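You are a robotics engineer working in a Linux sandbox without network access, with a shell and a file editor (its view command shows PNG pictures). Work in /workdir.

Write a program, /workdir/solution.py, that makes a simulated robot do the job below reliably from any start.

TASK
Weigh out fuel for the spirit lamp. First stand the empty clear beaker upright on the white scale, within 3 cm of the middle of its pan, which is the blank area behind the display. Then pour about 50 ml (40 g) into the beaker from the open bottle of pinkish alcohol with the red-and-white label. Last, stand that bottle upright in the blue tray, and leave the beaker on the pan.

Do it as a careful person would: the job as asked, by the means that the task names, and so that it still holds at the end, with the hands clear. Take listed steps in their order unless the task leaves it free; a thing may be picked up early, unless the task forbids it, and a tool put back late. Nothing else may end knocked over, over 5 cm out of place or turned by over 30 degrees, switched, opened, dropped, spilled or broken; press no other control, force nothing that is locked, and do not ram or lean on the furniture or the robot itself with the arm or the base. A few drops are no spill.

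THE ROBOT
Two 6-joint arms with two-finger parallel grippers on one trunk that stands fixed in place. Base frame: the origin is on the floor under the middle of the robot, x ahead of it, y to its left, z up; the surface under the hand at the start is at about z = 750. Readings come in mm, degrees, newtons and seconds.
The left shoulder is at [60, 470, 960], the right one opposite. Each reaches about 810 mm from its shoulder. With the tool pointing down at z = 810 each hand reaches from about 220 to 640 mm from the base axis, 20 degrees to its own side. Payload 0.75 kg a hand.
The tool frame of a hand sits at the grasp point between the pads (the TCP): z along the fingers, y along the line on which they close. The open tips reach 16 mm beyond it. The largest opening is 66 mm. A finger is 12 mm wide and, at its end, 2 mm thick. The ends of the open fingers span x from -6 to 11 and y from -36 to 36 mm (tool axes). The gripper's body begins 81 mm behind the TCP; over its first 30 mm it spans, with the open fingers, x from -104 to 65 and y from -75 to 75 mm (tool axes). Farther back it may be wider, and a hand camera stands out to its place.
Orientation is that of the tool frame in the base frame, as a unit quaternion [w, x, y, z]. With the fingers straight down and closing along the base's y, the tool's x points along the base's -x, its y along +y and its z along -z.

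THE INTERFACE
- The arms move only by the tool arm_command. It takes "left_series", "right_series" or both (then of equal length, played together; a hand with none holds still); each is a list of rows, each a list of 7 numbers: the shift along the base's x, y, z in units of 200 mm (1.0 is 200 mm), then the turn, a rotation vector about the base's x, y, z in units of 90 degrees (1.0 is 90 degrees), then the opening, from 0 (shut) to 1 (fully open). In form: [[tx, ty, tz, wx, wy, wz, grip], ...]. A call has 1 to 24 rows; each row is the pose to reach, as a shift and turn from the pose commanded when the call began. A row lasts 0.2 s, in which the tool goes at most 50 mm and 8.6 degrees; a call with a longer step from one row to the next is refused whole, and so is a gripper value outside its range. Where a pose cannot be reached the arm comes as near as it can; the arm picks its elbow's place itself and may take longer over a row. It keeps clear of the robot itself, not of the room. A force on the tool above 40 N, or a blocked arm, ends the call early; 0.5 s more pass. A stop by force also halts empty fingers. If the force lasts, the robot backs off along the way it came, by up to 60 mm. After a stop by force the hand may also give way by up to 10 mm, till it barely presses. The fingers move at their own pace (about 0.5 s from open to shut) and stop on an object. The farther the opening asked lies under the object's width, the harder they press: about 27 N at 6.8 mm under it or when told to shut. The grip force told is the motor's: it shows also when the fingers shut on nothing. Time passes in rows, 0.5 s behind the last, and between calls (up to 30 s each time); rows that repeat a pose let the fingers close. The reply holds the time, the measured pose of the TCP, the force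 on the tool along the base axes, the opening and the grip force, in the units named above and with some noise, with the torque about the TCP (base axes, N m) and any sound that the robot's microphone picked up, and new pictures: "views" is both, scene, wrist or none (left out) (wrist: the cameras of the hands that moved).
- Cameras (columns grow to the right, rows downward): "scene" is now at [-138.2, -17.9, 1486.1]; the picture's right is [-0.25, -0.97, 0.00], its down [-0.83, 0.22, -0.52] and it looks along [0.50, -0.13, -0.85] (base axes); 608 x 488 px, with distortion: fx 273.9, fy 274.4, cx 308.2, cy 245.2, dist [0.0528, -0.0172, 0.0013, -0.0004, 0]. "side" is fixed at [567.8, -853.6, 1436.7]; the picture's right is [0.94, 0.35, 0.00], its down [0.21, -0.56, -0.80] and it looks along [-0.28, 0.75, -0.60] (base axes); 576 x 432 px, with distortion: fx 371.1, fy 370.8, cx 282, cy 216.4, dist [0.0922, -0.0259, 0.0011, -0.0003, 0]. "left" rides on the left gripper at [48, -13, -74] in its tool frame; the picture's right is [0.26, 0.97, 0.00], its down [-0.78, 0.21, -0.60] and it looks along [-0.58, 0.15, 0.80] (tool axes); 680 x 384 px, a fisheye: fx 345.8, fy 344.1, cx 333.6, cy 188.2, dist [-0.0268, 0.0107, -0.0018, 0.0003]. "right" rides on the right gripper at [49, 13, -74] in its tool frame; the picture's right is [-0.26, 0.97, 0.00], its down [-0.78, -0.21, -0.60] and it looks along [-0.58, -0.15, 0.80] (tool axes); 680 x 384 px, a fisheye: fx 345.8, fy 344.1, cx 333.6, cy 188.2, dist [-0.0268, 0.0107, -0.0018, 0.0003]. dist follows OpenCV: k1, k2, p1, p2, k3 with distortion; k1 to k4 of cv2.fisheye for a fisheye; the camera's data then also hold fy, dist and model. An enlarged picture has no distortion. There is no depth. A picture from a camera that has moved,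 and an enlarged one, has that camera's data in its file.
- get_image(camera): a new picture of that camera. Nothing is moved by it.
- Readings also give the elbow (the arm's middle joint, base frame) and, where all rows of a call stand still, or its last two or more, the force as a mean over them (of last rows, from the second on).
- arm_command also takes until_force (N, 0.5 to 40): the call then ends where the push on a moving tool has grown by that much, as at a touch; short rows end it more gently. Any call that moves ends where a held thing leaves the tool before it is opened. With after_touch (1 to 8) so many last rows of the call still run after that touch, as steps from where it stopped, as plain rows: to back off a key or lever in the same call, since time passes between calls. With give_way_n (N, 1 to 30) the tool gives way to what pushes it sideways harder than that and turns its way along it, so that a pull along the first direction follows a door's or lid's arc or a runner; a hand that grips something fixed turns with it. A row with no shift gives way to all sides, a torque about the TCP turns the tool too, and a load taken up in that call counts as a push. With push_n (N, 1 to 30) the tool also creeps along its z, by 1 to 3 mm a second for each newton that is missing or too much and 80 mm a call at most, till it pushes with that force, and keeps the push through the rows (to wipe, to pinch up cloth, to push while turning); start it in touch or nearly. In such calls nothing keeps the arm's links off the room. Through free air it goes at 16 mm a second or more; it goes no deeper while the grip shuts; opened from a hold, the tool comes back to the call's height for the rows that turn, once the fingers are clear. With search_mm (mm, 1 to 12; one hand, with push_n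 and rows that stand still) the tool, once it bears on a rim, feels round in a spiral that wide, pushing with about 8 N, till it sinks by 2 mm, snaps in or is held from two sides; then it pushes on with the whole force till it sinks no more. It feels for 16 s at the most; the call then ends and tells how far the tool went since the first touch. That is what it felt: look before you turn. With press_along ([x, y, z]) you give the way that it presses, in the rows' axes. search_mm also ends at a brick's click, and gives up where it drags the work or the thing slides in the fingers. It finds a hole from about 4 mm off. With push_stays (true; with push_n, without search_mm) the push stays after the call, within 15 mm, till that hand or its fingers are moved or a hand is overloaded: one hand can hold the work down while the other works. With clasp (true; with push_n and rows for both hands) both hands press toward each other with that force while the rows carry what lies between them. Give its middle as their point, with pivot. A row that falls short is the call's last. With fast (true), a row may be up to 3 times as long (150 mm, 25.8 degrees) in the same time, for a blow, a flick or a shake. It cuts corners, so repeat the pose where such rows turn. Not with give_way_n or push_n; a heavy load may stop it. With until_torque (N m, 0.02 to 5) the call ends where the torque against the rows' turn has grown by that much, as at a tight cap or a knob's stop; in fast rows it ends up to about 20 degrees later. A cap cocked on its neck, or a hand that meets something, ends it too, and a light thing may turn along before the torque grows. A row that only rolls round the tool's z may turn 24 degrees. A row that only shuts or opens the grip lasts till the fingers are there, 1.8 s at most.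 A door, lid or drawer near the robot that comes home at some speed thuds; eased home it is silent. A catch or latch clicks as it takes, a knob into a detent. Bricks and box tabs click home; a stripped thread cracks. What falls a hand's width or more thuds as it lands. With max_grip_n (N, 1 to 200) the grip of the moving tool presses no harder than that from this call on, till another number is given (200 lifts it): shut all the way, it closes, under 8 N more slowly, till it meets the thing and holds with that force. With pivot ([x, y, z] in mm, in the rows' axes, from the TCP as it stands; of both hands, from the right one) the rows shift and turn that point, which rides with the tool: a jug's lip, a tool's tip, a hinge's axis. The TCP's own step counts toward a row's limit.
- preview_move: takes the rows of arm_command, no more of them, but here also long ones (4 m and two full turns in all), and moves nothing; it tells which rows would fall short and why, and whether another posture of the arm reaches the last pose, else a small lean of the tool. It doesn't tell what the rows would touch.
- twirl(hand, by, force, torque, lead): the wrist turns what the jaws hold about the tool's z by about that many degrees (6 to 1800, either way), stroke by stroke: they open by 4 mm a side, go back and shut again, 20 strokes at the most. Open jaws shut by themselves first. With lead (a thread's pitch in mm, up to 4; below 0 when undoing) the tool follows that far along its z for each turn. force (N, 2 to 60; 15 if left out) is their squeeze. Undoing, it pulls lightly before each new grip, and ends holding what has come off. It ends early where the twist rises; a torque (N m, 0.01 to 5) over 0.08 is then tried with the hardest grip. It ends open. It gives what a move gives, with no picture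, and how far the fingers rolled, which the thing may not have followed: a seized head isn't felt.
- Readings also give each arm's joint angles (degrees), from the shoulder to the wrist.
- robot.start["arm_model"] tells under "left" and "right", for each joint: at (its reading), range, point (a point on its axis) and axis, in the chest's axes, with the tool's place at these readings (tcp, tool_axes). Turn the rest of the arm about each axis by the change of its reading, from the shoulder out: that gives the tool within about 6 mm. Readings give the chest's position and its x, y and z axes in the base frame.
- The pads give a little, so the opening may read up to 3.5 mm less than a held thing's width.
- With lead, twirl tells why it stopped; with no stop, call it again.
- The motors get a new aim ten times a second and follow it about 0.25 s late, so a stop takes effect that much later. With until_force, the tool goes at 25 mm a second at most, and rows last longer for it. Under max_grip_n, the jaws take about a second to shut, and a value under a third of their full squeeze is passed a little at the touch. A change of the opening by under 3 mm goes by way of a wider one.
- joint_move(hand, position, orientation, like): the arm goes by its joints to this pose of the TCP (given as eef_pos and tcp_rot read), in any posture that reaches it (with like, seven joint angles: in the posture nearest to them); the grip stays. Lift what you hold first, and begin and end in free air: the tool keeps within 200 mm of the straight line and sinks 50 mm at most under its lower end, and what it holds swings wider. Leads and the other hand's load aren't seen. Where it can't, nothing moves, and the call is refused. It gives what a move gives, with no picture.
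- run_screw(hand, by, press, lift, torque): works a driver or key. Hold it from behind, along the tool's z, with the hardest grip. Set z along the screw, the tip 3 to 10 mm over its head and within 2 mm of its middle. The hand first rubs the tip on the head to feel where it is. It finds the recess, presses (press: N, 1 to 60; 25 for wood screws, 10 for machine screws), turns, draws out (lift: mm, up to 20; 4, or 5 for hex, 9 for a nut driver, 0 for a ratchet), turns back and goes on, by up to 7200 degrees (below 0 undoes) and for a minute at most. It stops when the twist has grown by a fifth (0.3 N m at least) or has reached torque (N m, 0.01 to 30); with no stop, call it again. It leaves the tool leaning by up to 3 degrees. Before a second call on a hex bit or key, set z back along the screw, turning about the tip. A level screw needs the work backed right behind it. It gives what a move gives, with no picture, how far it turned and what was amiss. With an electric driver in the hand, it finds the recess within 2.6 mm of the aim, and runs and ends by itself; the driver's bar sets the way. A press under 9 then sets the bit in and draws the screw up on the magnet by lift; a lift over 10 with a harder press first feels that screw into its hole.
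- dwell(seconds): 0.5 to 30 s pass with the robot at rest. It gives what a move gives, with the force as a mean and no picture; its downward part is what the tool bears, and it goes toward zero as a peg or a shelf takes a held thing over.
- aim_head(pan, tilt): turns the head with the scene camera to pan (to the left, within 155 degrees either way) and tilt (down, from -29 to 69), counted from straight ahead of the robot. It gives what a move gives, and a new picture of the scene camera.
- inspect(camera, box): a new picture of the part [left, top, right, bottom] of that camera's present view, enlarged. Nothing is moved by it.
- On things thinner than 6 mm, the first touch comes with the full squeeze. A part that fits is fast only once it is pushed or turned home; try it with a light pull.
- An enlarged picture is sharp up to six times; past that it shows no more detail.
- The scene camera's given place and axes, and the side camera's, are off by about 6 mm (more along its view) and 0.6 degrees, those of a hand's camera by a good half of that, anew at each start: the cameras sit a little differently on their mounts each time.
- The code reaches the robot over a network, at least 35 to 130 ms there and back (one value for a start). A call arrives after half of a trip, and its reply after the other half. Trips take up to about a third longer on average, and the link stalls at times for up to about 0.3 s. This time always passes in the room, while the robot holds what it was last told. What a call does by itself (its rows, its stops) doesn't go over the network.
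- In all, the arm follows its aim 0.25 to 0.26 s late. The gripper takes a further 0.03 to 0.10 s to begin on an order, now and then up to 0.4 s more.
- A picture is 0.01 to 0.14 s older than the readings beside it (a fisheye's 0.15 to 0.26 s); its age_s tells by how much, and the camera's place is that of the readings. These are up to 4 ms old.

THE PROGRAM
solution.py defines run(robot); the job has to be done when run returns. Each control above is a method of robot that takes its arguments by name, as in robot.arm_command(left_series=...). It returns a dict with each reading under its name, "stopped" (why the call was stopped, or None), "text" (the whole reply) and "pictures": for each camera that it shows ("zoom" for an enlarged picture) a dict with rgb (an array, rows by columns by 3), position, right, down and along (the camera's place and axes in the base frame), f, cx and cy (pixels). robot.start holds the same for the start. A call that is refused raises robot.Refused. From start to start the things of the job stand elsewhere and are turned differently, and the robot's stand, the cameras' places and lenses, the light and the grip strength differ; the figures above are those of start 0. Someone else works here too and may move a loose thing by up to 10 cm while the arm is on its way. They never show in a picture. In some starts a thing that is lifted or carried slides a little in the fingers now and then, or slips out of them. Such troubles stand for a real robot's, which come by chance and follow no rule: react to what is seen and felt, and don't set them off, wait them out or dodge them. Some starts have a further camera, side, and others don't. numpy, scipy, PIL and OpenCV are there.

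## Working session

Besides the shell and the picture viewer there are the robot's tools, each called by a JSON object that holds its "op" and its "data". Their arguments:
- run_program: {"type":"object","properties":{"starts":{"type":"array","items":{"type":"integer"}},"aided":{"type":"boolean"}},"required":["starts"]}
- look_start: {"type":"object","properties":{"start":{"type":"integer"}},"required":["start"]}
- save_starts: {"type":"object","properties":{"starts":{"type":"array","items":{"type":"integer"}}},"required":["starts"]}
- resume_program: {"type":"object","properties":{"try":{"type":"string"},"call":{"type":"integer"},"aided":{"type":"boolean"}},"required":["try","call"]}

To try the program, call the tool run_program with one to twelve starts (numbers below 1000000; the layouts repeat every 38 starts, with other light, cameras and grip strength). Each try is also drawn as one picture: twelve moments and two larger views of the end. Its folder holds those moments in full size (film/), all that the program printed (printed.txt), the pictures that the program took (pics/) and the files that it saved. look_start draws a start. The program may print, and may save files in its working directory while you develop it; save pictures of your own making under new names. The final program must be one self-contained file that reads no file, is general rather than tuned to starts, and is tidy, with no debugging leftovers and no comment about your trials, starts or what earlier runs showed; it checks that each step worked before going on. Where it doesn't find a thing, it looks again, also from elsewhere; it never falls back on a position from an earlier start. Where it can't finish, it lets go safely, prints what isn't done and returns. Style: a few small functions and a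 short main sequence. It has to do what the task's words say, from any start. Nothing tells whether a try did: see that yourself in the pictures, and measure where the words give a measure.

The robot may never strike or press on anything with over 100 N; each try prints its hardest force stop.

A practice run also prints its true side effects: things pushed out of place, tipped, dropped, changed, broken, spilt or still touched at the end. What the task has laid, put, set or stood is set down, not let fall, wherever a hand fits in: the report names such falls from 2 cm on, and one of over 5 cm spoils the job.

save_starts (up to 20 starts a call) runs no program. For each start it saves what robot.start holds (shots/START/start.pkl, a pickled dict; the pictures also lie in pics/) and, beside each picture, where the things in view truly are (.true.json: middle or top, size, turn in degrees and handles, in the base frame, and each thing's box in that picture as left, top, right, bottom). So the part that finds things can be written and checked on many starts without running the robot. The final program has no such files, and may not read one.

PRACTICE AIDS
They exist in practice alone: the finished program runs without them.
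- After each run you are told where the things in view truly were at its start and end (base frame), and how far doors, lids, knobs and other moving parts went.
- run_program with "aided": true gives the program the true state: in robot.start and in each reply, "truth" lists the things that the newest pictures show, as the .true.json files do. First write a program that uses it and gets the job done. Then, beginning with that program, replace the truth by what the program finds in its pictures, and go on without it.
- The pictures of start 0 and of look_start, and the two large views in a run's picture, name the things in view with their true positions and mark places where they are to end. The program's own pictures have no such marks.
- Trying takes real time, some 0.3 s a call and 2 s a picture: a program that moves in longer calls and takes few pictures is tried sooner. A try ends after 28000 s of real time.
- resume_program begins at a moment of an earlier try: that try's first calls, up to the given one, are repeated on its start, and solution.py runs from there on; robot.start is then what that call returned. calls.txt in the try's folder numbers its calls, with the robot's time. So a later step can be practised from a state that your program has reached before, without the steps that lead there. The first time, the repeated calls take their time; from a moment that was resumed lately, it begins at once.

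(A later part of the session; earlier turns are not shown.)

{"op": "run_program", "data": {"starts": [0,2,3,8,10,13,14,15,16,17,18,19], "aided": true}}

```text
start 0: the program ran to its end; ended at 168 s after 181 calls; force stops 0; side effects: none; picture: runs/013_start0/film.png
truly, at the start (base frame, mm): water beaker middle [416.0, 218.0, 798.0], turned 152.0 degrees; kitchen scale pan top [418.0, -2.0, 768.0], turned -90.0 degrees; alcohol bottle middle [379.0, -294.0, 829.0], turned -69.0 degrees; finished tray top [537.0, -354.0, 754.0], turned -96.0 degrees; kitchen scale tare button middle [314.0, -57.0, 769.0], slid to -0.0 (shut 0.0, open 2.0); kitchen scale middle [400.0, -2.0, 759.0], turned -90.0 degrees; green mixing bowl middle [580.0, 108.0, 788.0], turned -90.0 degrees; blue job tray middle [537.0, -354.0, 765.0], turned -96.0 degrees; plaster mixing spatula middle [633.0, -11.0, 755.0], turned -28.0 degrees
truly, at the end (base frame, mm): water beaker middle [416.0, -3.0, 816.0], turned 129.0 degrees; kitchen scale pan top [418.0, -2.0, 768.0], turned -90.0 degrees; alcohol bottle middle [536.0, -351.0, 833.0], turned -70.0 degrees; finished tray top [537.0, -354.0, 754.0], turned -96.0 degrees; yellow note middle [692.0, -532.0, 1027.0], turned -90.0 degrees; white plastic dish middle [705.0, -514.0, 1067.0], turned -90.0 degrees; beige note middle [693.0, -647.0, 1012.0], turned -90.0 degrees; blue job tray middle [537.0, -354.0, 765.0], turned -96.0 degrees; cream note middle [685.0, -728.0, 1012.0], turned -90.0 degrees; black phone middle [713.0, -380.0, 829.0], turned -46.0 degrees; mint cast with wax rim middle [583.0, -737.0, 766.0], turned -88.0 degrees; grey phone stand middle [709.0, -491.0, 766.0], turned -96.0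 degrees; tooth case lid middle [700.0, -658.0, 780.0], turned to -0.0 degrees (shut 0.0, open 150.0); tooth case middle [700.0, -658.0, 772.0], turned -86.0 degrees; grinding bur middle [665.0, -733.0, 786.0], turned 149.0 degrees; yellow study cast middle [787.0, -630.0, 1074.0], turned -100.0 degrees
truly, parts that move: kitchen scale tare button slides from 0 (shut) to 2 (open) mm: -0 at the start, -0 to -0 on the way, -0 at the end; articulator upper arm turns from 0 (shut) to 115 (open) degrees: -0 at the start, -0 to -0 on the way, -0 at the end; top bench drawer unit drawer slides from 0 (shut) to 495 (open) mm: 0 at the start, 0 to 0 on the way, 0 at the end; tooth case lid turns from 0 (shut) to 150 (open) degrees: -0 at the start, -0 to -0 on the way, -0 at the end
Done: 40 g poured.

start 2: the program ran to its end; ended at 174 s after 183 calls; force stops 0; side effects: none; picture: runs/013_start2/film.png
truly, at the start (base frame, mm): water beaker middle [297.0, 51.0, 798.0], turned 164.0 degrees; kitchen scale pan top [418.0, -134.0, 768.0], turned -90.0 degrees; alcohol bottle middle [336.0, -442.0, 829.0], turned -92.0 degrees; finished tray top [560.0, -319.0, 754.0], turned 2.0 degrees; kitchen scale tare button middle [314.0, -189.0, 769.0], slid to -0.0 (shut 0.0, open 2.0); kitchen scale middle [400.0, -134.0, 759.0], turned -90.0 degrees; blue job tray middle [560.0, -319.0, 765.0], turned 2.0 degrees
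truly, at the end (base frame, mm): water beaker middle [417.0, -134.0, 816.0], turned 139.0 degrees; kitchen scale pan top [418.0, -134.0, 768.0], turned -90.0 degrees; alcohol bottle middle [561.0, -316.0, 833.0], turned -100.0 degrees; finished tray top [560.0, -319.0, 754.0], turned 2.0 degrees; yellow note middle [692.0, -582.0, 1027.0], turned -90.0 degrees; white plastic dish middle [705.0, -564.0, 1067.0], turned -90.0 degrees; blue job tray middle [560.0, -319.0, 765.0], turned 2.0 degrees; beige note middle [693.0, -697.0, 1012.0], turned -90.0 degrees; black phone middle [713.0, -430.0, 829.0], turned -46.0 degrees; grey phone stand middle [709.0, -541.0, 766.0], turned -96.0 degrees; cream note middle [685.0, -778.0, 1012.0], turned -90.0 degrees; kitchen scale tare button middle [314.0, -189.0, 769.0], slid to -0.0 (shut 0.0, open 2.0); bagged cast middle [751.0, -625.0, 796.0], turned 60.0 degrees; mint cast with wax rim middle [583.0, -787.0, 766.0], turned -88.0 degrees; yellow study cast middle [787.0, -680.0, 1074.0], turned -100.0 degrees; tooth case lid middle [700.0, -708.0, 780.0], turned to -0.0 degrees (shut 0.0, open 150.0)
truly, parts that move: kitchen scale tare button slides from 0 (shut) to 2 (open) mm: -0 at the start, -0 to -0 on the way, -0 at the end; top bench drawer unit drawer slides from 0 (shut) to 495 (open) mm: 0 at the start, 0 to 0 on the way, 0 at the end; articulator upper arm turns from 0 (shut) to 115 (open) degrees: -0 at the start, -0 to -0 on the way, -0 at the end; tooth case lid turns from 0 (shut) to 150 (open) degrees: -0 at the start, -0 to -0 on the way, -0 at the end
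Done: 39 g poured.

start 3: the program ran to its end; ended at 168 s after 175 calls; force stops 0; side effects: none; picture: runs/013_start3/film.png
truly, at the start (base frame, mm): water beaker middle [317.0, 262.0, 798.0], turned -3.0 degrees; kitchen scale pan top [418.0, 18.0, 768.0], turned -90.0 degrees; alcohol bottle middle [385.0, -244.0, 829.0], turned -9.0 degrees; finished tray top [529.0, -221.0, 754.0], turned 26.0 degrees; kitchen scale middle [400.0, 18.0, 759.0], turned -90.0 degrees; kitchen scale tare button middle [314.0, -37.0, 769.0], slid to -0.0 (shut 0.0, open 2.0); green mixing bowl middle [580.0, 128.0, 788.0], turned -90.0 degrees; plaster mixing spatula middle [633.0, 9.0, 755.0], turned -28.0 degrees; blue job tray middle [529.0, -221.0, 765.0], turned 26.0 degrees
truly, at the end (base frame, mm): water beaker middle [418.0, 16.0, 816.0], turned -14.0 degrees; kitchen scale pan top [418.0, 18.0, 768.0], turned -90.0 degrees; alcohol bottle middle [527.0, -221.0, 833.0], turned 3.0 degrees; finished tray top [529.0, -221.0, 754.0], turned 26.0 degrees; yellow note middle [692.0, -632.0, 1027.0], turned -90.0 degrees; white plastic dish middle [705.0, -614.0, 1067.0], turned -90.0 degrees; black phone middle [713.0, -480.0, 829.0], turned -46.0 degrees; beige note middle [693.0, -747.0, 1012.0], turned -90.0 degrees; grey phone stand middle [709.0, -591.0, 766.0], turned -96.0 degrees; blue job tray middle [529.0, -221.0, 765.0], turned 26.0 degrees; cream note middle [685.0, -828.0, 1012.0], turned -90.0 degrees; bagged cast middle [751.0, -675.0, 796.0], turned 60.0 degrees; tooth case lid middle [700.0, -758.0, 780.0], turned to -0.0 degrees (shut 0.0, open 150.0); yellow study cast middle [787.0, -730.0, 1074.0], turned -100.0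 degrees; bagged cast middle [743.0, -684.0, 765.0], turned -70.0 degrees; pair of casts in bite middle [796.0, -536.0, 780.0], turned -14.0 degrees
truly, parts that move: kitchen scale tare button slides from 0 (shut) to 2 (open) mm: -0 at the start, -0 to -0 on the way, -0 at the end; top bench drawer unit drawer slides from 0 (shut) to 495 (open) mm: 0 at the start, 0 to 0 on the way, 0 at the end; articulator upper arm turns from 0 (shut) to 115 (open) degrees: -0 at the start, -0 to -0 on the way, -0 at the end; second bench drawer unit drawer slides from 0 (shut) to 495 (open) mm: 0 at the start, 0 to 0 on the way, 0 at the end; tooth case lid turns from 0 (shut) to 150 (open) degrees: -0 at the start, -0 to -0 on the way, -0 at the end
Done: 39 g poured.

start 8: the program ran to its end; ended at 161 s after 169 calls; force stops 0; side effects: none; picture: runs/013_start8/film.png
truly, at the start (base frame, mm): water beaker middle [302.0, 200.0, 798.0], turned -120.0 degrees; kitchen scale pan top [418.0, -54.0, 768.0], turned -90.0 degrees; alcohol bottle middle [419.0, -326.0, 829.0], turned 3.0 degrees; finished tray top [563.0, -241.0, 754.0], turned -86.0 degrees; kitchen scale tare button middle [314.0, -109.0, 769.0], slid to -0.0 (shut 0.0, open 2.0); kitchen scale middle [400.0, -54.0, 759.0], turned -90.0 degrees; blue job tray middle [563.0, -241.0, 765.0], turned -86.0 degrees; plaster mixing spatula middle [633.0, -63.0, 755.0], turned -28.0 degrees; green mixing bowl middle [580.0, 56.0, 788.0], turned -90.0 degrees
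truly, at the end (base frame, mm): water beaker middle [423.0, -51.0, 816.0], turned -124.0 degrees; kitchen scale pan top [418.0, -54.0, 768.0], turned -90.0 degrees; alcohol bottle middle [560.0, -241.0, 833.0], turned 26.0 degrees; finished tray top [563.0, -241.0, 754.0], turned -86.0 degrees; yellow note middle [692.0, -582.0, 1027.0], turned -90.0 degrees; white plastic dish middle [705.0, -564.0, 1067.0], turned -90.0 degrees; beige note middle [693.0, -697.0, 1012.0], turned -90.0 degrees; black phone middle [713.0, -430.0, 829.0], turned -46.0 degrees; grey phone stand middle [708.0, -541.0, 766.0], turned -96.0 degrees; cream note middle [685.0, -778.0, 1012.0], turned -90.0 degrees; blue job tray middle [563.0, -241.0, 765.0], turned -86.0 degrees; mint cast with wax rim middle [582.0, -788.0, 766.0], turned -88.0 degrees; bagged cast middle [751.0, -625.0, 796.0], turned 60.0 degrees; tooth case lid middle [700.0, -708.0, 780.0], turned to -0.0 degrees (shut 0.0, open 150.0); yellow study cast middle [787.0, -680.0, 1074.0], turned -100.0 degrees; tooth case middle [700.0, -708.0, 772.0], turned -86.0 degrees
truly, parts that move: kitchen scale tare button slides from 0 (shut) to 2 (open) mm: -0 at the start, -0 to -0 on the way, -0 at the end; second bench drawer unit drawer slides from 0 (shut) to 495 (open) mm: 0 at the start, 0 to 0 on the way, 0 at the end; articulator upper arm turns from 0 (shut) to 115 (open) degrees: -0 at the start, -0 to -0 on the way, -0 at the end; tooth case lid turns from 0 (shut) to 150 (open) degrees: -0 at the start, -0 to -0 on the way, -0 at the end
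Done: 39 g poured.

start 10: the program ran to its end; ended at 835 s after 1320 calls; force stops 0; side effects: spilled 160 ml or g; something was spilt; picture: runs/013_start10/film.png
truly, at the start (base frame, mm): water beaker middle [414.0, 122.0, 798.0], turned 110.0 degrees; kitchen scale pan top [418.0, -104.0, 768.0], turned -90.0 degrees; alcohol bottle middle [286.0, -245.0, 829.0], turned 52.0 degrees; finished tray top [519.0, -381.0, 754.0], turned -77.0 degrees; kitchen scale tare button middle [314.0, -159.0, 769.0], slid to -0.0 (shut 0.0, open 2.0); kitchen scale middle [400.0, -104.0, 759.0], turned -90.0 degrees; green mixing bowl middle [580.0, 6.0, 788.0], turned -90.0 degrees; blue job tray middle [519.0, -381.0, 765.0], turned -77.0 degrees
truly, at the end (base frame, mm): water beaker middle [418.0, -104.0, 816.0], turned 88.0 degrees; kitchen scale pan top [418.0, -104.0, 768.0], turned -90.0 degrees; alcohol bottle middle [518.0, -378.0, 833.0], turned 72.0 degrees; finished tray top [519.0, -381.0, 754.0], turned -77.0 degrees; yellow note middle [692.0, -582.0, 1027.0], turned -90.0 degrees; blue job tray middle [519.0, -381.0, 765.0], turned -77.0 degrees; white plastic dish middle [705.0, -564.0, 1067.0], turned -90.0 degrees; beige note middle [693.0, -697.0, 1012.0], turned -90.0 degrees; black phone middle [713.0, -430.0, 829.0], turned -46.0 degrees; grey phone stand middle [709.0, -541.0, 766.0], turned -96.0 degrees; cream note middle [685.0, -778.0, 1012.0], turned -90.0 degrees; bagged cast middle [751.0, -625.0, 796.0], turned 60.0 degrees; mint cast with wax rim middle [583.0, -787.0, 766.0], turned -88.0 degrees; yellow study cast middle [787.0, -680.0, 1074.0], turned -100.0 degrees; tooth case lid middle [700.0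, -708.0, 780.0], turned to -0.0 degrees (shut 0.0, open 150.0); tooth case middle [700.0, -708.0, 772.0], turned -86.0 degrees
truly, parts that move: kitchen scale tare button slides from 0 (shut) to 2 (open) mm: -0 at the start, -0 to -0 on the way, -0 at the end; articulator upper arm turns from 0 (shut) to 115 (open) degrees: -0 at the start, -0 to -0 on the way, -0 at the end; top bench drawer unit drawer slides from 0 (shut) to 495 (open) mm: 0 at the start, 0 to 0 on the way, 0 at the end; tooth case lid turns from 0 (shut) to 150 (open) degrees: -0 at the start, -0 to -0 on the way, -0 at the end
Not done: pour the alcohol; stand the bottle in the tray

start 13: the program ran to its end; ended at 168 s after 167 calls; force stops 0; side effects: none; picture: runs/013_start13/film.png
truly, at the start (base frame, mm): water beaker middle [301.0, 257.0, 798.0], turned 55.0 degrees; kitchen scale pan top [372.0, 0.0, 768.0], turned -90.0 degrees; alcohol bottle middle [306.0, -212.0, 829.0], turned 97.0 degrees; finished tray top [496.0, -253.0, 754.0], turned -17.0 degrees; kitchen scale tare button middle [268.0, -55.0, 769.0], slid to -0.0 (shut 0.0, open 2.0); kitchen scale middle [354.0, 0.0, 759.0], turned -90.0 degrees; blue job tray middle [496.0, -253.0, 765.0], turned -17.0 degrees; plaster mixing spatula middle [587.0, -9.0, 755.0], turned -28.0 degrees; green mixing bowl middle [539.0, 101.0, 788.0], turned -90.0 degrees
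truly, at the end (base frame, mm): water beaker middle [371.0, -2.0, 816.0], turned 39.0 degrees; kitchen scale pan top [372.0, 0.0, 768.0], turned -90.0 degrees; alcohol bottle middle [495.0, -253.0, 833.0], turned 83.0 degrees; finished tray top [496.0, -253.0, 754.0], turned -17.0 degrees; yellow note middle [692.0, -582.0, 1027.0], turned -90.0 degrees; white plastic dish middle [705.0, -564.0, 1067.0], turned -90.0 degrees; beige note middle [693.0, -697.0, 1012.0], turned -90.0 degrees; black phone middle [713.0, -430.0, 829.0], turned -46.0 degrees; blue job tray middle [496.0, -253.0, 765.0], turned -17.0 degrees; grey phone stand middle [709.0, -541.0, 766.0], turned -96.0 degrees; cream note middle [685.0, -778.0, 1012.0], turned -90.0 degrees; bagged cast middle [751.0, -625.0, 796.0], turned 60.0 degrees; mint cast with wax rim middle [583.0, -787.0, 766.0], turned -88.0 degrees; yellow study cast middle [787.0, -680.0, 1074.0], turned -100.0 degrees; tooth case lid middle [700.0, -708.0, 780.0], turned to -0.0 degrees (shut 0.0, open 150.0); tooth case middle [700.0, -708.0, 772.0], turned -86.0 degrees
truly, parts that move: kitchen scale tare button slides from 0 (shut) to 2 (open) mm: -0 at the start, -0 to -0 on the way, -0 at the end; articulator upper arm turns from 0 (shut) to 115 (open) degrees: -0 at the start, -0 to -0 on the way, -0 at the end; top bench drawer unit drawer slides from 0 (shut) to 495 (open) mm: 0 at the start, 0 to 0 on the way, 0 at the end; second bench drawer unit drawer slides from 0 (shut) to 495 (open) mm: 0 at the start, 0 to 0 on the way, 0 at the end; tooth case lid turns from 0 (shut) to 150 (open) degrees: -0 at the start, -0 to -0 on the way, -0 at the end
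Done: 40 g poured.

start 14: the program ran to its end; ended at 176 s after 185 calls; force stops 0; side effects: none; picture: runs/013_start14/film.png
truly, at the start (base frame, mm): water beaker middle [305.0, 295.0, 798.0], turned 157.0 degrees; kitchen scale pan top [418.0, 104.0, 768.0], turned -90.0 degrees; alcohol bottle middle [325.0, -60.0, 829.0], turned 51.0 degrees; finished tray top [623.0, -97.0, 754.0], turned -26.0 degrees; kitchen scale tare button middle [314.0, 49.0, 769.0], slid to -0.0 (shut 0.0, open 2.0); kitchen scale middle [400.0, 104.0, 759.0], turned -90.0 degrees; green mixing bowl middle [580.0, 214.0, 788.0], turned -90.0 degrees; plaster mixing spatula middle [633.0, 95.0, 755.0], turned -28.0 degrees; articulator upper arm middle [701.0, 264.0, 804.0], turned to -0.0 degrees (shut 0.0, open 115.0); brass hinge articulator middle [715.0, 264.0, 785.0], turned -90.0 degrees; top bench drawer unit drawer middle [499.0, 150.0, 636.0], slid to 0.0 (shut 0.0, open 495.0)
truly, at the end (base frame, mm): water beaker middle [419.0, 102.0, 816.0], turned 153.0 degrees; kitchen scale pan top [418.0, 104.0, 768.0], turned -90.0 degrees; alcohol bottle middle [625.0, -94.0, 833.0], turned 50.0 degrees; finished tray top [623.0, -97.0, 754.0], turned -26.0 degrees; yellow note middle [692.0, -532.0, 1027.0], turned -90.0 degrees; white plastic dish middle [705.0, -514.0, 1067.0], turned -90.0 degrees; beige note middle [693.0, -647.0, 1012.0], turned -90.0 degrees; cream note middle [685.0, -728.0, 1012.0], turned -90.0 degrees; black phone middle [713.0, -380.0, 829.0], turned -46.0 degrees; mint cast with wax rim middle [582.0, -738.0, 766.0], turned -88.0 degrees; grey phone stand middle [708.0, -491.0, 766.0], turned -96.0 degrees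; tooth case lid middle [700.0, -658.0, 780.0], turned to -0.0 degrees (shut 0.0, open 150.0); yellow study cast middle [787.0, -630.0, 1074.0], turned -100.0 degrees; grinding bur middle [665.0, -733.0, 786.0], turned 149.0 degrees; tooth case middle [700.0, -658.0, 772.0], turned -86.0 degrees; grinding bur middle [670.0, -712.0, 782.0], turned 1.0 degrees
truly, parts that move: kitchen scale tare button slides from 0 (shut) to 2 (open) mm: -0 at the start, -0 to -0 on the way, -0 at the end; articulator upper arm turns from 0 (shut) to 115 (open) degrees: -0 at the start, -0 to -0 on the way, -0 at the end; top bench drawer unit drawer slides from 0 (shut) to 495 (open) mm: 0 at the start, 0 to 0 on the way, 0 at the end; second bench drawer unit drawer slides from 0 (shut) to 495 (open) mm: 0 at the start, 0 to 0 on the way, 0 at the end; tooth case lid turns from 0 (shut) to 150 (open) degrees: -0 at the start, -0 to -0 on the way, -0 at the end
Done: 39 g poured.

start 15: the program ran to its end; ended at 184 s after 183 calls; force stops 0; side effects: none; picture: runs/013_start15/film.png
truly, at the start (base frame, mm): water beaker middle [382.0, 144.0, 798.0], turned -2.0 degrees; kitchen scale pan top [336.0, 0.0, 768.0], turned -90.0 degrees; alcohol bottle middle [307.0, -170.0, 829.0], turned 61.0 degrees; finished tray top [550.0, -314.0, 754.0], turned -47.0 degrees; kitchen scale tare button middle [232.0, -55.0, 769.0], slid to -0.0 (shut 0.0, open 2.0); kitchen scale middle [318.0, 0.0, 759.0], turned -90.0 degrees; green mixing bowl middle [498.0, 110.0, 788.0], turned -90.0 degrees; plaster mixing spatula middle [551.0, -9.0, 755.0], turned -28.0 degrees; blue job tray middle [550.0, -314.0, 765.0], turned -47.0 degrees
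truly, at the end (base frame, mm): water beaker middle [336.0, -2.0, 816.0], turned -16.0 degrees; kitchen scale pan top [336.0, 0.0, 768.0], turned -90.0 degrees; alcohol bottle middle [554.0, -312.0, 833.0], turned 50.0 degrees; finished tray top [550.0, -314.0, 754.0], turned -47.0 degrees; yellow note middle [692.0, -582.0, 1027.0], turned -90.0 degrees; white plastic dish middle [705.0, -564.0, 1067.0], turned -90.0 degrees; beige note middle [693.0, -697.0, 1012.0], turned -90.0 degrees; blue job tray middle [550.0, -314.0, 765.0], turned -47.0 degrees; black phone middle [713.0, -430.0, 829.0], turned -46.0 degrees; cream note middle [685.0, -778.0, 1012.0], turned -90.0 degrees; grey phone stand middle [708.0, -541.0, 766.0], turned -96.0 degrees; mint cast with wax rim middle [582.0, -788.0, 766.0], turned -88.0 degrees; bagged cast middle [751.0, -625.0, 796.0], turned 60.0 degrees; yellow study cast middle [787.0, -680.0, 1074.0], turned -100.0 degrees; tooth case lid middle [700.0, -708.0, 780.0], turned to -0.0 degrees (shut 0.0, open 150.0); tooth case middle [700.0, -708.0, 772.0], turned -86.0 degrees
truly, parts that move: kitchen scale tare button slides from 0 (shut) to 2 (open) mm: -0 at the start, -0 to -0 on the way, -0 at the end; articulator upper arm turns from 0 (shut) to 115 (open) degrees: -0 at the start, -0 to -0 on the way, -0 at the end; top bench drawer unit drawer slides from 0 (shut) to 495 (open) mm: 0 at the start, 0 to 0 on the way, 0 at the end; tooth case lid turns from 0 (shut) to 150 (open) degrees: -0 at the start, -0 to -0 on the way, -0 at the end
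Done: 41 g poured.

start 16: the program ran to its end; ended at 223 s after 211 calls; force stops 0; side effects: none; picture: runs/013_start16/film.png
truly, at the start (base frame, mm): water beaker middle [428.0, 250.0, 798.0], turned -66.0 degrees; kitchen scale pan top [468.0, -44.0, 768.0], turned -90.0 degrees; alcohol bottle middle [349.0, -183.0, 829.0], turned 54.0 degrees; finished tray top [529.0, -342.0, 754.0], turned 1.0 degrees; kitchen scale tare button middle [364.0, -99.0, 769.0], slid to -0.0 (shut 0.0, open 2.0); kitchen scale middle [450.0, -44.0, 759.0], turned -90.0 degrees; green mixing bowl middle [630.0, 66.0, 788.0], turned -90.0 degrees; blue job tray middle [529.0, -342.0, 765.0], turned 1.0 degrees; plaster mixing spatula middle [683.0, -53.0, 755.0], turned -28.0 degrees
truly, at the end (base frame, mm): water beaker middle [474.0, -41.0, 816.0], turned -102.0 degrees; kitchen scale pan top [468.0, -44.0, 768.0], turned -90.0 degrees; alcohol bottle middle [524.0, -337.0, 833.0], turned 41.0 degrees; finished tray top [529.0, -342.0, 754.0], turned 1.0 degrees; blue job tray middle [529.0, -342.0, 765.0], turned 1.0 degrees; yellow note middle [742.0, -582.0, 1027.0], turned -90.0 degrees; white plastic dish middle [755.0, -564.0, 1067.0], turned -90.0 degrees; beige note middle [743.0, -697.0, 1012.0], turned -90.0 degrees; black phone middle [763.0, -430.0, 829.0], turned -46.0 degrees; grey phone stand middle [758.0, -541.0, 766.0], turned -96.0 degrees; cream note middle [735.0, -778.0, 1012.0], turned -90.0 degrees; mint cast with wax rim middle [632.0, -788.0, 766.0], turned -88.0 degrees
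truly, parts that move: kitchen scale tare button slides from 0 (shut) to 2 (open) mm: -0 at the start, -0 to -0 on the way, -0 at the end; articulator upper arm turns from 0 (shut) to 115 (open) degrees: -0 at the start, -0 to -0 on the way, -0 at the end; top bench drawer unit drawer slides from 0 (shut) to 495 (open) mm: 0 at the start, 0 to 0 on the way, 0 at the end; second bench drawer unit drawer slides from 0 (shut) to 495 (open) mm: 0 at the start, 0 to 0 on the way, 0 at the end
Done: 39 g poured.

start 17: the program ran to its end; ended at 166 s after 178 calls; force stops 0; side effects: none; picture: runs/013_start17/film.png
truly, at the start (base frame, mm): water beaker middle [306.0, 288.0, 798.0], turned -109.0 degrees; kitchen scale pan top [339.0, 50.0, 768.0], turned -90.0 degrees; alcohol bottle middle [311.0, -248.0, 829.0], turned -83.0 degrees; finished tray top [542.0, -182.0, 754.0], turned 70.0 degrees; green mixing bowl middle [501.0, 160.0, 788.0], turned -90.0 degrees; kitchen scale tare button middle [235.0, -5.0, 769.0], slid to -0.0 (shut 0.0, open 2.0); kitchen scale middle [321.0, 50.0, 759.0], turned -90.0 degrees; articulator upper arm middle [622.0, 210.0, 804.0], turned to -0.0 degrees (shut 0.0, open 115.0); blue job tray middle [542.0, -182.0, 765.0], turned 70.0 degrees; plaster mixing spatula middle [554.0, 41.0, 755.0], turned -28.0 degrees; brass hinge articulator middle [636.0, 210.0, 785.0], turned -90.0 degrees; top bench drawer unit drawer middle [499.0, 150.0, 636.0], slid to 0.0 (shut 0.0, open 495.0); blue bottle cap middle [671.0, -50.0, 758.0], turned -90.0 degrees
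truly, at the end (base frame, mm): water beaker middle [339.0, 50.0, 816.0], turned -129.0 degrees; kitchen scale pan top [339.0, 50.0, 768.0], turned -90.0 degrees; alcohol bottle middle [546.0, -180.0, 833.0], turned -92.0 degrees; finished tray top [542.0, -182.0, 754.0], turned 70.0 degrees; yellow note middle [692.0, -532.0, 1027.0], turned -90.0 degrees; white plastic dish middle [705.0, -514.0, 1067.0], turned -90.0 degrees; beige note middle [693.0, -647.0, 1012.0], turned -90.0 degrees; cream note middle [685.0, -728.0, 1012.0], turned -90.0 degrees; black phone middle [713.0, -380.0, 829.0], turned -46.0 degrees; mint cast with wax rim middle [582.0, -738.0, 766.0], turned -88.0 degrees; grey phone stand middle [708.0, -491.0, 766.0], turned -96.0 degrees; yellow study cast middle [787.0, -630.0, 1074.0], turned -100.0 degrees; tooth case lid middle [700.0, -658.0, 780.0], turned to -0.0 degrees (shut 0.0, open 150.0); tooth case middle [700.0, -658.0, 772.0], turned -86.0 degrees; grinding bur middle [665.0, -733.0, 786.0], turned 149.0 degrees; bagged cast middle [751.0, -575.0, 796.0], turned 60.0 degrees
truly, parts that move: kitchen scale tare button slides from 0 (shut) to 2 (open) mm: -0 at the start, -0 to -0 on the way, -0 at the end; articulator upper arm turns from 0 (shut) to 115 (open) degrees: -0 at the start, -0 to -0 on the way, -0 at the end; top bench drawer unit drawer slides from 0 (shut) to 495 (open) mm: 0 at the start, 0 to 0 on the way, 0 at the end; second bench drawer unit drawer slides from 0 (shut) to 495 (open) mm: 0 at the start, 0 to 0 on the way, 0 at the end; tooth case lid turns from 0 (shut) to 150 (open) degrees: -0 at the start, -0 to -0 on the way, -0 at the end
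Done: 39 g poured.

start 18: the program ran to its end; ended at 1118 s after 1613 calls; force stops 0; side effects: spilled 156 ml or g; something was spilt; picture: runs/013_start18/film.png
truly, at the start (base frame, mm): water beaker middle [376.0, 281.0, 798.0], turned 125.0 degrees; kitchen scale pan top [418.0, -8.0, 768.0], turned -90.0 degrees; alcohol bottle middle [354.0, -235.0, 829.0], turned 58.0 degrees; finished tray top [566.0, -212.0, 754.0], turned 71.0 degrees; kitchen scale tare button middle [314.0, -63.0, 769.0], slid to -0.0 (shut 0.0, open 2.0); kitchen scale middle [400.0, -8.0, 759.0], turned -90.0 degrees; blue job tray middle [566.0, -212.0, 765.0], turned 71.0 degrees; green mixing bowl middle [580.0, 102.0, 788.0], turned -90.0 degrees; plaster mixing spatula middle [633.0, -17.0, 755.0], turned -28.0 degrees
truly, at the end (base frame, mm): water beaker middle [409.0, -14.0, 816.0], turned 103.0 degrees; kitchen scale pan top [418.0, -8.0, 768.0], turned -90.0 degrees; alcohol bottle middle [562.0, -209.0, 833.0], turned 135.0 degrees; finished tray top [566.0, -212.0, 754.0], turned 71.0 degrees; yellow note middle [692.0, -532.0, 1027.0], turned -90.0 degrees; white plastic dish middle [705.0, -514.0, 1067.0], turned -90.0 degrees; beige note middle [693.0, -647.0, 1012.0], turned -90.0 degrees; cream note middle [685.0, -728.0, 1012.0], turned -90.0 degrees; black phone middle [713.0, -380.0, 829.0], turned -46.0 degrees; mint cast with wax rim middle [583.0, -737.0, 766.0], turned -88.0 degrees; grey phone stand middle [709.0, -491.0, 766.0], turned -96.0 degrees; tooth case lid middle [700.0, -658.0, 780.0], turned to -0.0 degrees (shut 0.0, open 150.0); yellow study cast middle [787.0, -630.0, 1074.0], turned -100.0 degrees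; tooth case middle [700.0, -658.0, 772.0], turned -86.0 degrees; grinding bur middle [665.0, -733.0, 786.0], turned 149.0 degrees; bagged cast middle [751.0, -575.0, 796.0], turned 60.0 degrees
truly, parts that move: kitchen scale tare button slides from 0 (shut) to 2 (open) mm: -0 at the start, -0 to -0 on the way, -0 at the end; top bench drawer unit drawer slides from 0 (shut) to 495 (open) mm: 0 at the start, 0 to 0 on the way, 0 at the end; articulator upper arm turns from 0 (shut) to 115 (open) degrees: -0 at the start, -0 to -0 on the way, -0 at the end; tooth case lid turns from 0 (shut) to 150 (open) degrees: -0 at the start, -0 to -0 on the way, -0 at the end
Not done: pour the alcohol; stand the bottle in the tray

start 19: the program ran to its end; ended at 212 s after 217 calls; force stops 0; side effects: none; picture: runs/013_start19/film.png
truly, at the start (base frame, mm): water beaker middle [408.0, 154.0, 798.0], turned -105.0 degrees; kitchen scale pan top [468.0, -43.0, 768.0], turned -90.0 degrees; alcohol bottle middle [324.0, -215.0, 829.0], turned 120.0 degrees; finished tray top [557.0, -274.0, 754.0], turned -166.0 degrees; kitchen scale tare button middle [364.0, -98.0, 769.0], slid to -0.0 (shut 0.0, open 2.0); kitchen scale middle [450.0, -43.0, 759.0], turned -90.0 degrees; green mixing bowl middle [630.0, 67.0, 788.0], turned -90.0 degrees; blue job tray middle [557.0, -274.0, 765.0], turned -166.0 degrees
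truly, at the end (base frame, mm): water beaker middle [469.0, -43.0, 816.0], turned -134.0 degrees; kitchen scale pan top [468.0, -43.0, 768.0], turned -90.0 degrees; alcohol bottle middle [555.0, -270.0, 833.0], turned 108.0 degrees; finished tray top [557.0, -274.0, 754.0], turned -166.0 degrees; yellow note middle [742.0, -532.0, 1027.0], turned -90.0 degrees; white plastic dish middle [755.0, -514.0, 1067.0], turned -90.0 degrees; blue job tray middle [557.0, -274.0, 765.0], turned -166.0 degrees; beige note middle [743.0, -647.0, 1012.0], turned -90.0 degrees; cream note middle [735.0, -728.0, 1012.0], turned -90.0 degrees; black phone middle [763.0, -380.0, 829.0], turned -46.0 degrees; mint cast with wax rim middle [633.0, -737.0, 766.0], turned -88.0 degrees; grey phone stand middle [759.0, -491.0, 766.0], turned -96.0 degrees; tooth case lid middle [750.0, -658.0, 780.0], turned to -0.0 degrees (shut 0.0, open 150.0); grinding bur middle [715.0, -733.0, 786.0], turned 149.0 degrees; tooth case middle [750.0, -658.0, 772.0], turned -86.0 degrees
truly, parts that move: kitchen scale tare button slides from 0 (shut) to 2 (open) mm: -0 at the start, -0 to -0 on the way, -0 at the end; top bench drawer unit drawer slides from 0 (shut) to 495 (open) mm: 0 at the start, 0 to 0 on the way, 0 at the end; articulator upper arm turns from 0 (shut) to 115 (open) degrees: -0 at the start, -0 to -0 on the way, -0 at the end; second bench drawer unit drawer slides from 0 (shut) to 495 (open) mm: 0 at the start, 0 to 0 on the way, 0 at the end; tooth case lid turns from 0 (shut) to 150 (open) degrees: -0 at the start, -0 to -0 on the way, -0 at the end
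Done: 39 g poured.
```

```bash
cd /workdir/dev; python3 sm.py 013 | cut -c1-240
```

```text
== 013_start0 #173 160.5 | bea-look .69 .65 .62 bea-held .47 sca-unm .99 bot-unm .76 bot-look .61 .65 .60 bot-held .39 bot-watch .59 .41 .48 .50 tra-unm .95
    #181 PRINT Done: 40 g poured.
== 013_start2 #175 167.7 | bea-look .67 .62 .61 bea-held .49 sca-unm .90 bot-unm .72 bot-look .64 .63 .59 bot-held .43 bot-watch .64 .54 .54 .63 .59 tra-unm .88
    #183 PRINT Done: 39 g poured.
== 013_start3 #167 161.1 | bea-look .66 .62 .64 bea-held .49 sca-unm .95 bot-unm .80 bot-look .60 .64 .63 bot-held .42 bot-watch .58 .42 .41 .60 .60 tra-unm .94
    #175 PRINT Done: 39 g poured.
== 013_start8 #161 154.4 | bea-look .68 .58 .48 bea-held .40 sca-unm .93 bot-unm .75 bot-look .61 .62 .53 bot-held .34 bot-watch .55 .41 .63 .55 tra-unm .93
    #32 MOVED place_beaker/let_go/set_grip water beaker [423, -54, 827] [423, -51, 816] tilt 0
    #169 PRINT Done: 39 g poured.
== 013_start10 #1313 830.6 | bea-look .80 .67 .65 .66 .55 .56 bea-held .48 sca-unm .96 bot-unm .81 bot-look .60 .55 .54 .62 .57 .61 .61 .57 .62 .64 .61 .63 bot-held .43 bot-watch .62 .50 .46 .46 .49 .52 .63 .56 .55 .55 .62 .54 .52 .52 .62 .
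    #1320 PRINT Not done: pour the alcohol; stand the bottle in the tray
== 013_start13 #159 160.8 | bea-look .63 .55 .60 bea-held .47 sca-unm .95 bot-unm .78 bot-look .59 .55 .54 bot-held .35 bot-watch .56 .40 .59 .54 tra-unm .88
    #167 PRINT Done: 40 g poured.
== 013_start14 #175 167.7 | bea-look .70 .63 .58 bea-held .56 sca-unm .93 bot-unm .75 bot-look .61 .61 .59 bot-held .41 bot-watch .59 .45 .46 .63 .60 tra-unm .94
    #185 PRINT Done: 39 g poured.
== 013_start15 #175 177.4 | bea-look .66 .63 .65 bea-held .45 sca-unm .80 bot-unm .79 bot-look .49 .57 .56 bot-held .43 bot-watch .62 .52 .55 .54 .66 .65 tra-unm .94
    #183 PRINT Done: 41 g poured.
== 013_start16 #203 216.8 | bea-look .61 .63 .59 .60 .55 .53 bea-held .44 sca-unm .89 bot-unm .79 bot-look .63 .56 .57 bot-held .42 bot-watch .60 .41 .40 .42 .58 .57 tra-unm .90
    #70 MOVED place_beaker/let_go/set_grip water beaker [466, -37, 838] [474, -41, 816] tilt 0
    #211 PRINT Done: 39 g poured.
== 013_start17 #170 159.4 | bea-look .71 .60 .69 bea-held .49 sca-unm .85 bot-unm .73 bot-look .54 .58 .57 bot-held .40 bot-watch .62 .51 .68 .64 tra-unm .92
    #178 PRINT Done: 39 g poured.
== 013_start18 #1606 1113.7 | bea-look .65 .53 .57 bea-held .43 sca-unm .90 bot-unm .75 bot-look .61 .60 .53 .64 .63 .60 .64 .64 .58 .63 .64 .58 .65 .62 .58 bot-held .40 bot-watch .59 .44 .46 .68 .60 .59 .45 .67 .61 .59 .45 .46 .46 .67 .60 
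    #1613 PRINT Not done: pour the alcohol; stand the bottle in the tray
== 013_start19 #209 204.5 | bea-look .79 .65 .55 .67 .56 .54 bea-held .48 sca-unm .90 bot-unm .75 bot-look .62 .64 .54 bot-held .39 bot-watch .62 .50 .54 .54 .66 .67 tra-unm .92
    #217 PRINT Done: 39 g poured.
```

```bash
cd /workdir/dev; cat > tr.sh <<'E'
# sh tr.sh RUN FROM TO
awk -v a=$2 -v b=$3 '{n=$1; sub("#","",n); if(n+0>=a && n+0<=b) print}' /workdir/runs/$1/trace.txt | sed -e 's/pick_beaker/pk/;s/place_beaker/pl/;s/pick_bottle/pk/;s/place_bottle/pl/;s/take_hold/th/;s/check_hold/ch/;s/watch_bottle/w/;s/\.0,/,/g;s/\.0\]/]/g;s/^ *//;s/  */ /g' | cut -c1-150
E
for s in 10 18; do echo S$s; n=$(grep -m1 "pour/" ../runs/013_start$s/trace.txt | cut -d' ' -f1 | tr -d '#'); m=$(grep -m1 "trickle" ../runs/013_start$s/trace.txt | cut -d' ' -f1 | tr -d '#'); sh tr.sh 013_start$s $n $m | grep -v "ch/look"; grep grams ../runs/013_start$s/trace.txt | awk -v m=$m '{n=$1; sub("#","",n); if(n+0>=m) printf "%s ", $3}' | cut -c1-260; echo; done
```

```text
S10
#108 121.3 [pour/move] r [450.5, -221, 866.7] off [-2.5 0.6 -2.7] gap 52.2 Fz 4.4 TRUE [440, -219, 872] tilt 0 foot 793.0 
#109 122.7 [pour/move] r [450.1, -221.1, 956.4] off [-2.9 0.5 0. ] gap 52.2 Fz -10.7 TRUE [440, -220, 960] tilt 1 foot 881.0 
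#111 fit pour/w bottle 0.62 [ 443.8 -230.4 880.9] tilt 0.5 err [ 3.3 -9.8 -1.1]
#112 fit pour/locate/spot scale 1.07 [ 418.1 -112.4 767.6] tilt 0.0 err [ 0.1 -8.4 -0.4]
#113 fit pour/locate/spot beaker 0.87 [ 414.6 -111.5 772.6] tilt 0.0 err [-3.4 -7.5 4.1]
#114 129.1 [pour/move] r [517.9, -117.8, 957.6] off [ 0.1 -0.3 -2. ] gap 51.5 Fz 0.7 TRUE [505, -119, 960] tilt 2 foot 880.0 
#115 132.3 [pour] r [516.1, -117.1, 907.5] off [-1.7 0.4 -2.1] gap 51.5 Fz 3.7 TRUE [504, -118, 911] tilt 58 foot 838.0 
#117 fit pour/w bottle 0.50 [ 590.5 -141.1 836.7] tilt 54.1 err [ 24. -9.8 -28. ]
#118 136.8 [pour/move] r [494.7, -110.7, 928.7] off [ 0.2 -0.3 -5.2] gap 51.5 Fz -9.1 TRUE [483, -111, 933] tilt 58 foot 860.0 
#119 137.6 [pour/move] r [494.1, -109.9, 931.3] off [-0.4 0.5 -2.6] gap 51.5 Fz -9.2 TRUE [483, -111, 935] tilt 59 foot 863.0 
#121 fit pour/w bottle 0.46 [ 564. -132.8 866. ] tilt 54.5 err [ 19. -8.6 -23.1]
#122 141.1 [pour/move] r [500.1, -112.6, 929.7] off [ 0.7 -1. 1.1] gap 51.5 Fz 3.3 TRUE [488, -113, 933] tilt 60 foot 862.0 
#124 fit pour/w bottle 0.46 [ 585.7 -139.3 857.2] tilt 57.0 err [ 32.1 -12. -32.7]
#125 145.4 [pour/move] r [486.2, -109.5, 940.6] off [ 0.8 -0.5 1.6] gap 51.5 Fz -8.9 TRUE [475, -110, 945] tilt 59 foot 873.0 
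#126 146.7 [pour] r [485.6, -109.6, 940.5] off [ 0.2 -0.6 1.5] gap 51.5 Fz -8.3 TRUE [474, -110, 945] tilt 70 foot 884.0 
#127 grams 30
#128 grams 30
#129 147.6 [pour/trickle] r [484.7, -109.4, 940] off [-0.7 -0.4 1. ] gap 51.5 Fz -10.3 TRUE [473, -110, 944] tilt 71 foot 885.0 
30 30 30 30 30 30 30 30 30 30 30 30 30 31 31 31 31 31 31 31 31 31 31 31 31 31 31 31 31 31 31 31 30 30 31 30 30 30 30 32 32 33 33 34 33 33 33 33 33 33 33 33 33 33 33 33 33 33 33 33 33 33 33 33 33 33 33 33 33 33 33 33 33 33 33 33 33 33 33 33 33 33 33 33 34 34 34

S18
#74 86.1 [pour/move] r [448.7, -124.1, 867.2] off [-5.3 0.9 -4.8] gap 53.5 Fz 3.7 TRUE [450, -126, 871] tilt 1 foot 791.0 
#75 87.5 [pour/move] r [453.4, -124.5, 959.8] off [-0.6 0.5 -1.8] gap 53.5 Fz -12.5 TRUE [455, -127, 964] tilt 1 foot 884.0 
#77 fit pour/w bottle 0.59 [ 452.2 -133.3 881.8] tilt 1.0 err [-1.6 -7.1 -4.2]
#78 fit pour/locate/spot scale 1.06 [411.3 -11.5 767.9] tilt 0.0 err [-6.7 -3.5 -0.1]
#79 fit pour/locate/spot beaker 0.79 [398.8 -17.7 773.4] tilt 0.0 err [-10.2 -3.7 4.9]
#80 94.0 [pour/move] r [496.6, -11.1, 960.5] off [ 0.3 -2.4 -3.4] gap 53.5 Fz 0.9 TRUE [498, -13, 965] tilt 1 foot 885.0 
#81 97.3 [pour] r [492.9, -7.2, 910.1] off [-3.4 1.5 -3.8] gap 53.5 Fz 3.9 TRUE [491, -9, 913] tilt 57 foot 843.0 
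#83 fit pour/w bottle 0.44 [581.2 -17.4 833.1] tilt 55.2 err [ 25.6 -2.5 -33.8]
#84 102.4 [pour/move] r [468.6, -12.5, 940.1] off [ 1.1 -0.1 -2.7] gap 53.5 Fz -9.8 TRUE [467, -14, 943] tilt 58 foot 874.0 
#86 fit pour/w bottle 0.46 [558.9 -22.4 862.4] tilt 55.1 err [ 27.4 -1.2 -35.4]
#87 106.9 [pour] r [467.7, -13.1, 940.3] off [ 0.2 -0.7 -2.5] gap 53.5 Fz -8.4 TRUE [466, -15, 942] tilt 70 foot 884.0 
#88 grams 30
#89 grams 30
#90 108.0 [pour/trickle] r [467.3, -13.3, 940.1] off [-0.2 -0.9 -2.7] gap 53.5 Fz -7.8 TRUE [465, -15, 942] tilt 71 foot 884.0 
30 30 30 30 30 30 30 30 30 30 30 31 32 32 32 33 33 33 33 33 33 33 32 33 33 33 33 33 33 32 32 32 32 32 32 33 33 33 34 35 35 36 37 37 38 38 38 38 37 37 37 37 37 37 37 37 37 37 37 37 37 37 37 37 37 37 37 37 37 37 37 37 37 37 37 37 37 37 37 37 37 37 37 37 37 37 37
```

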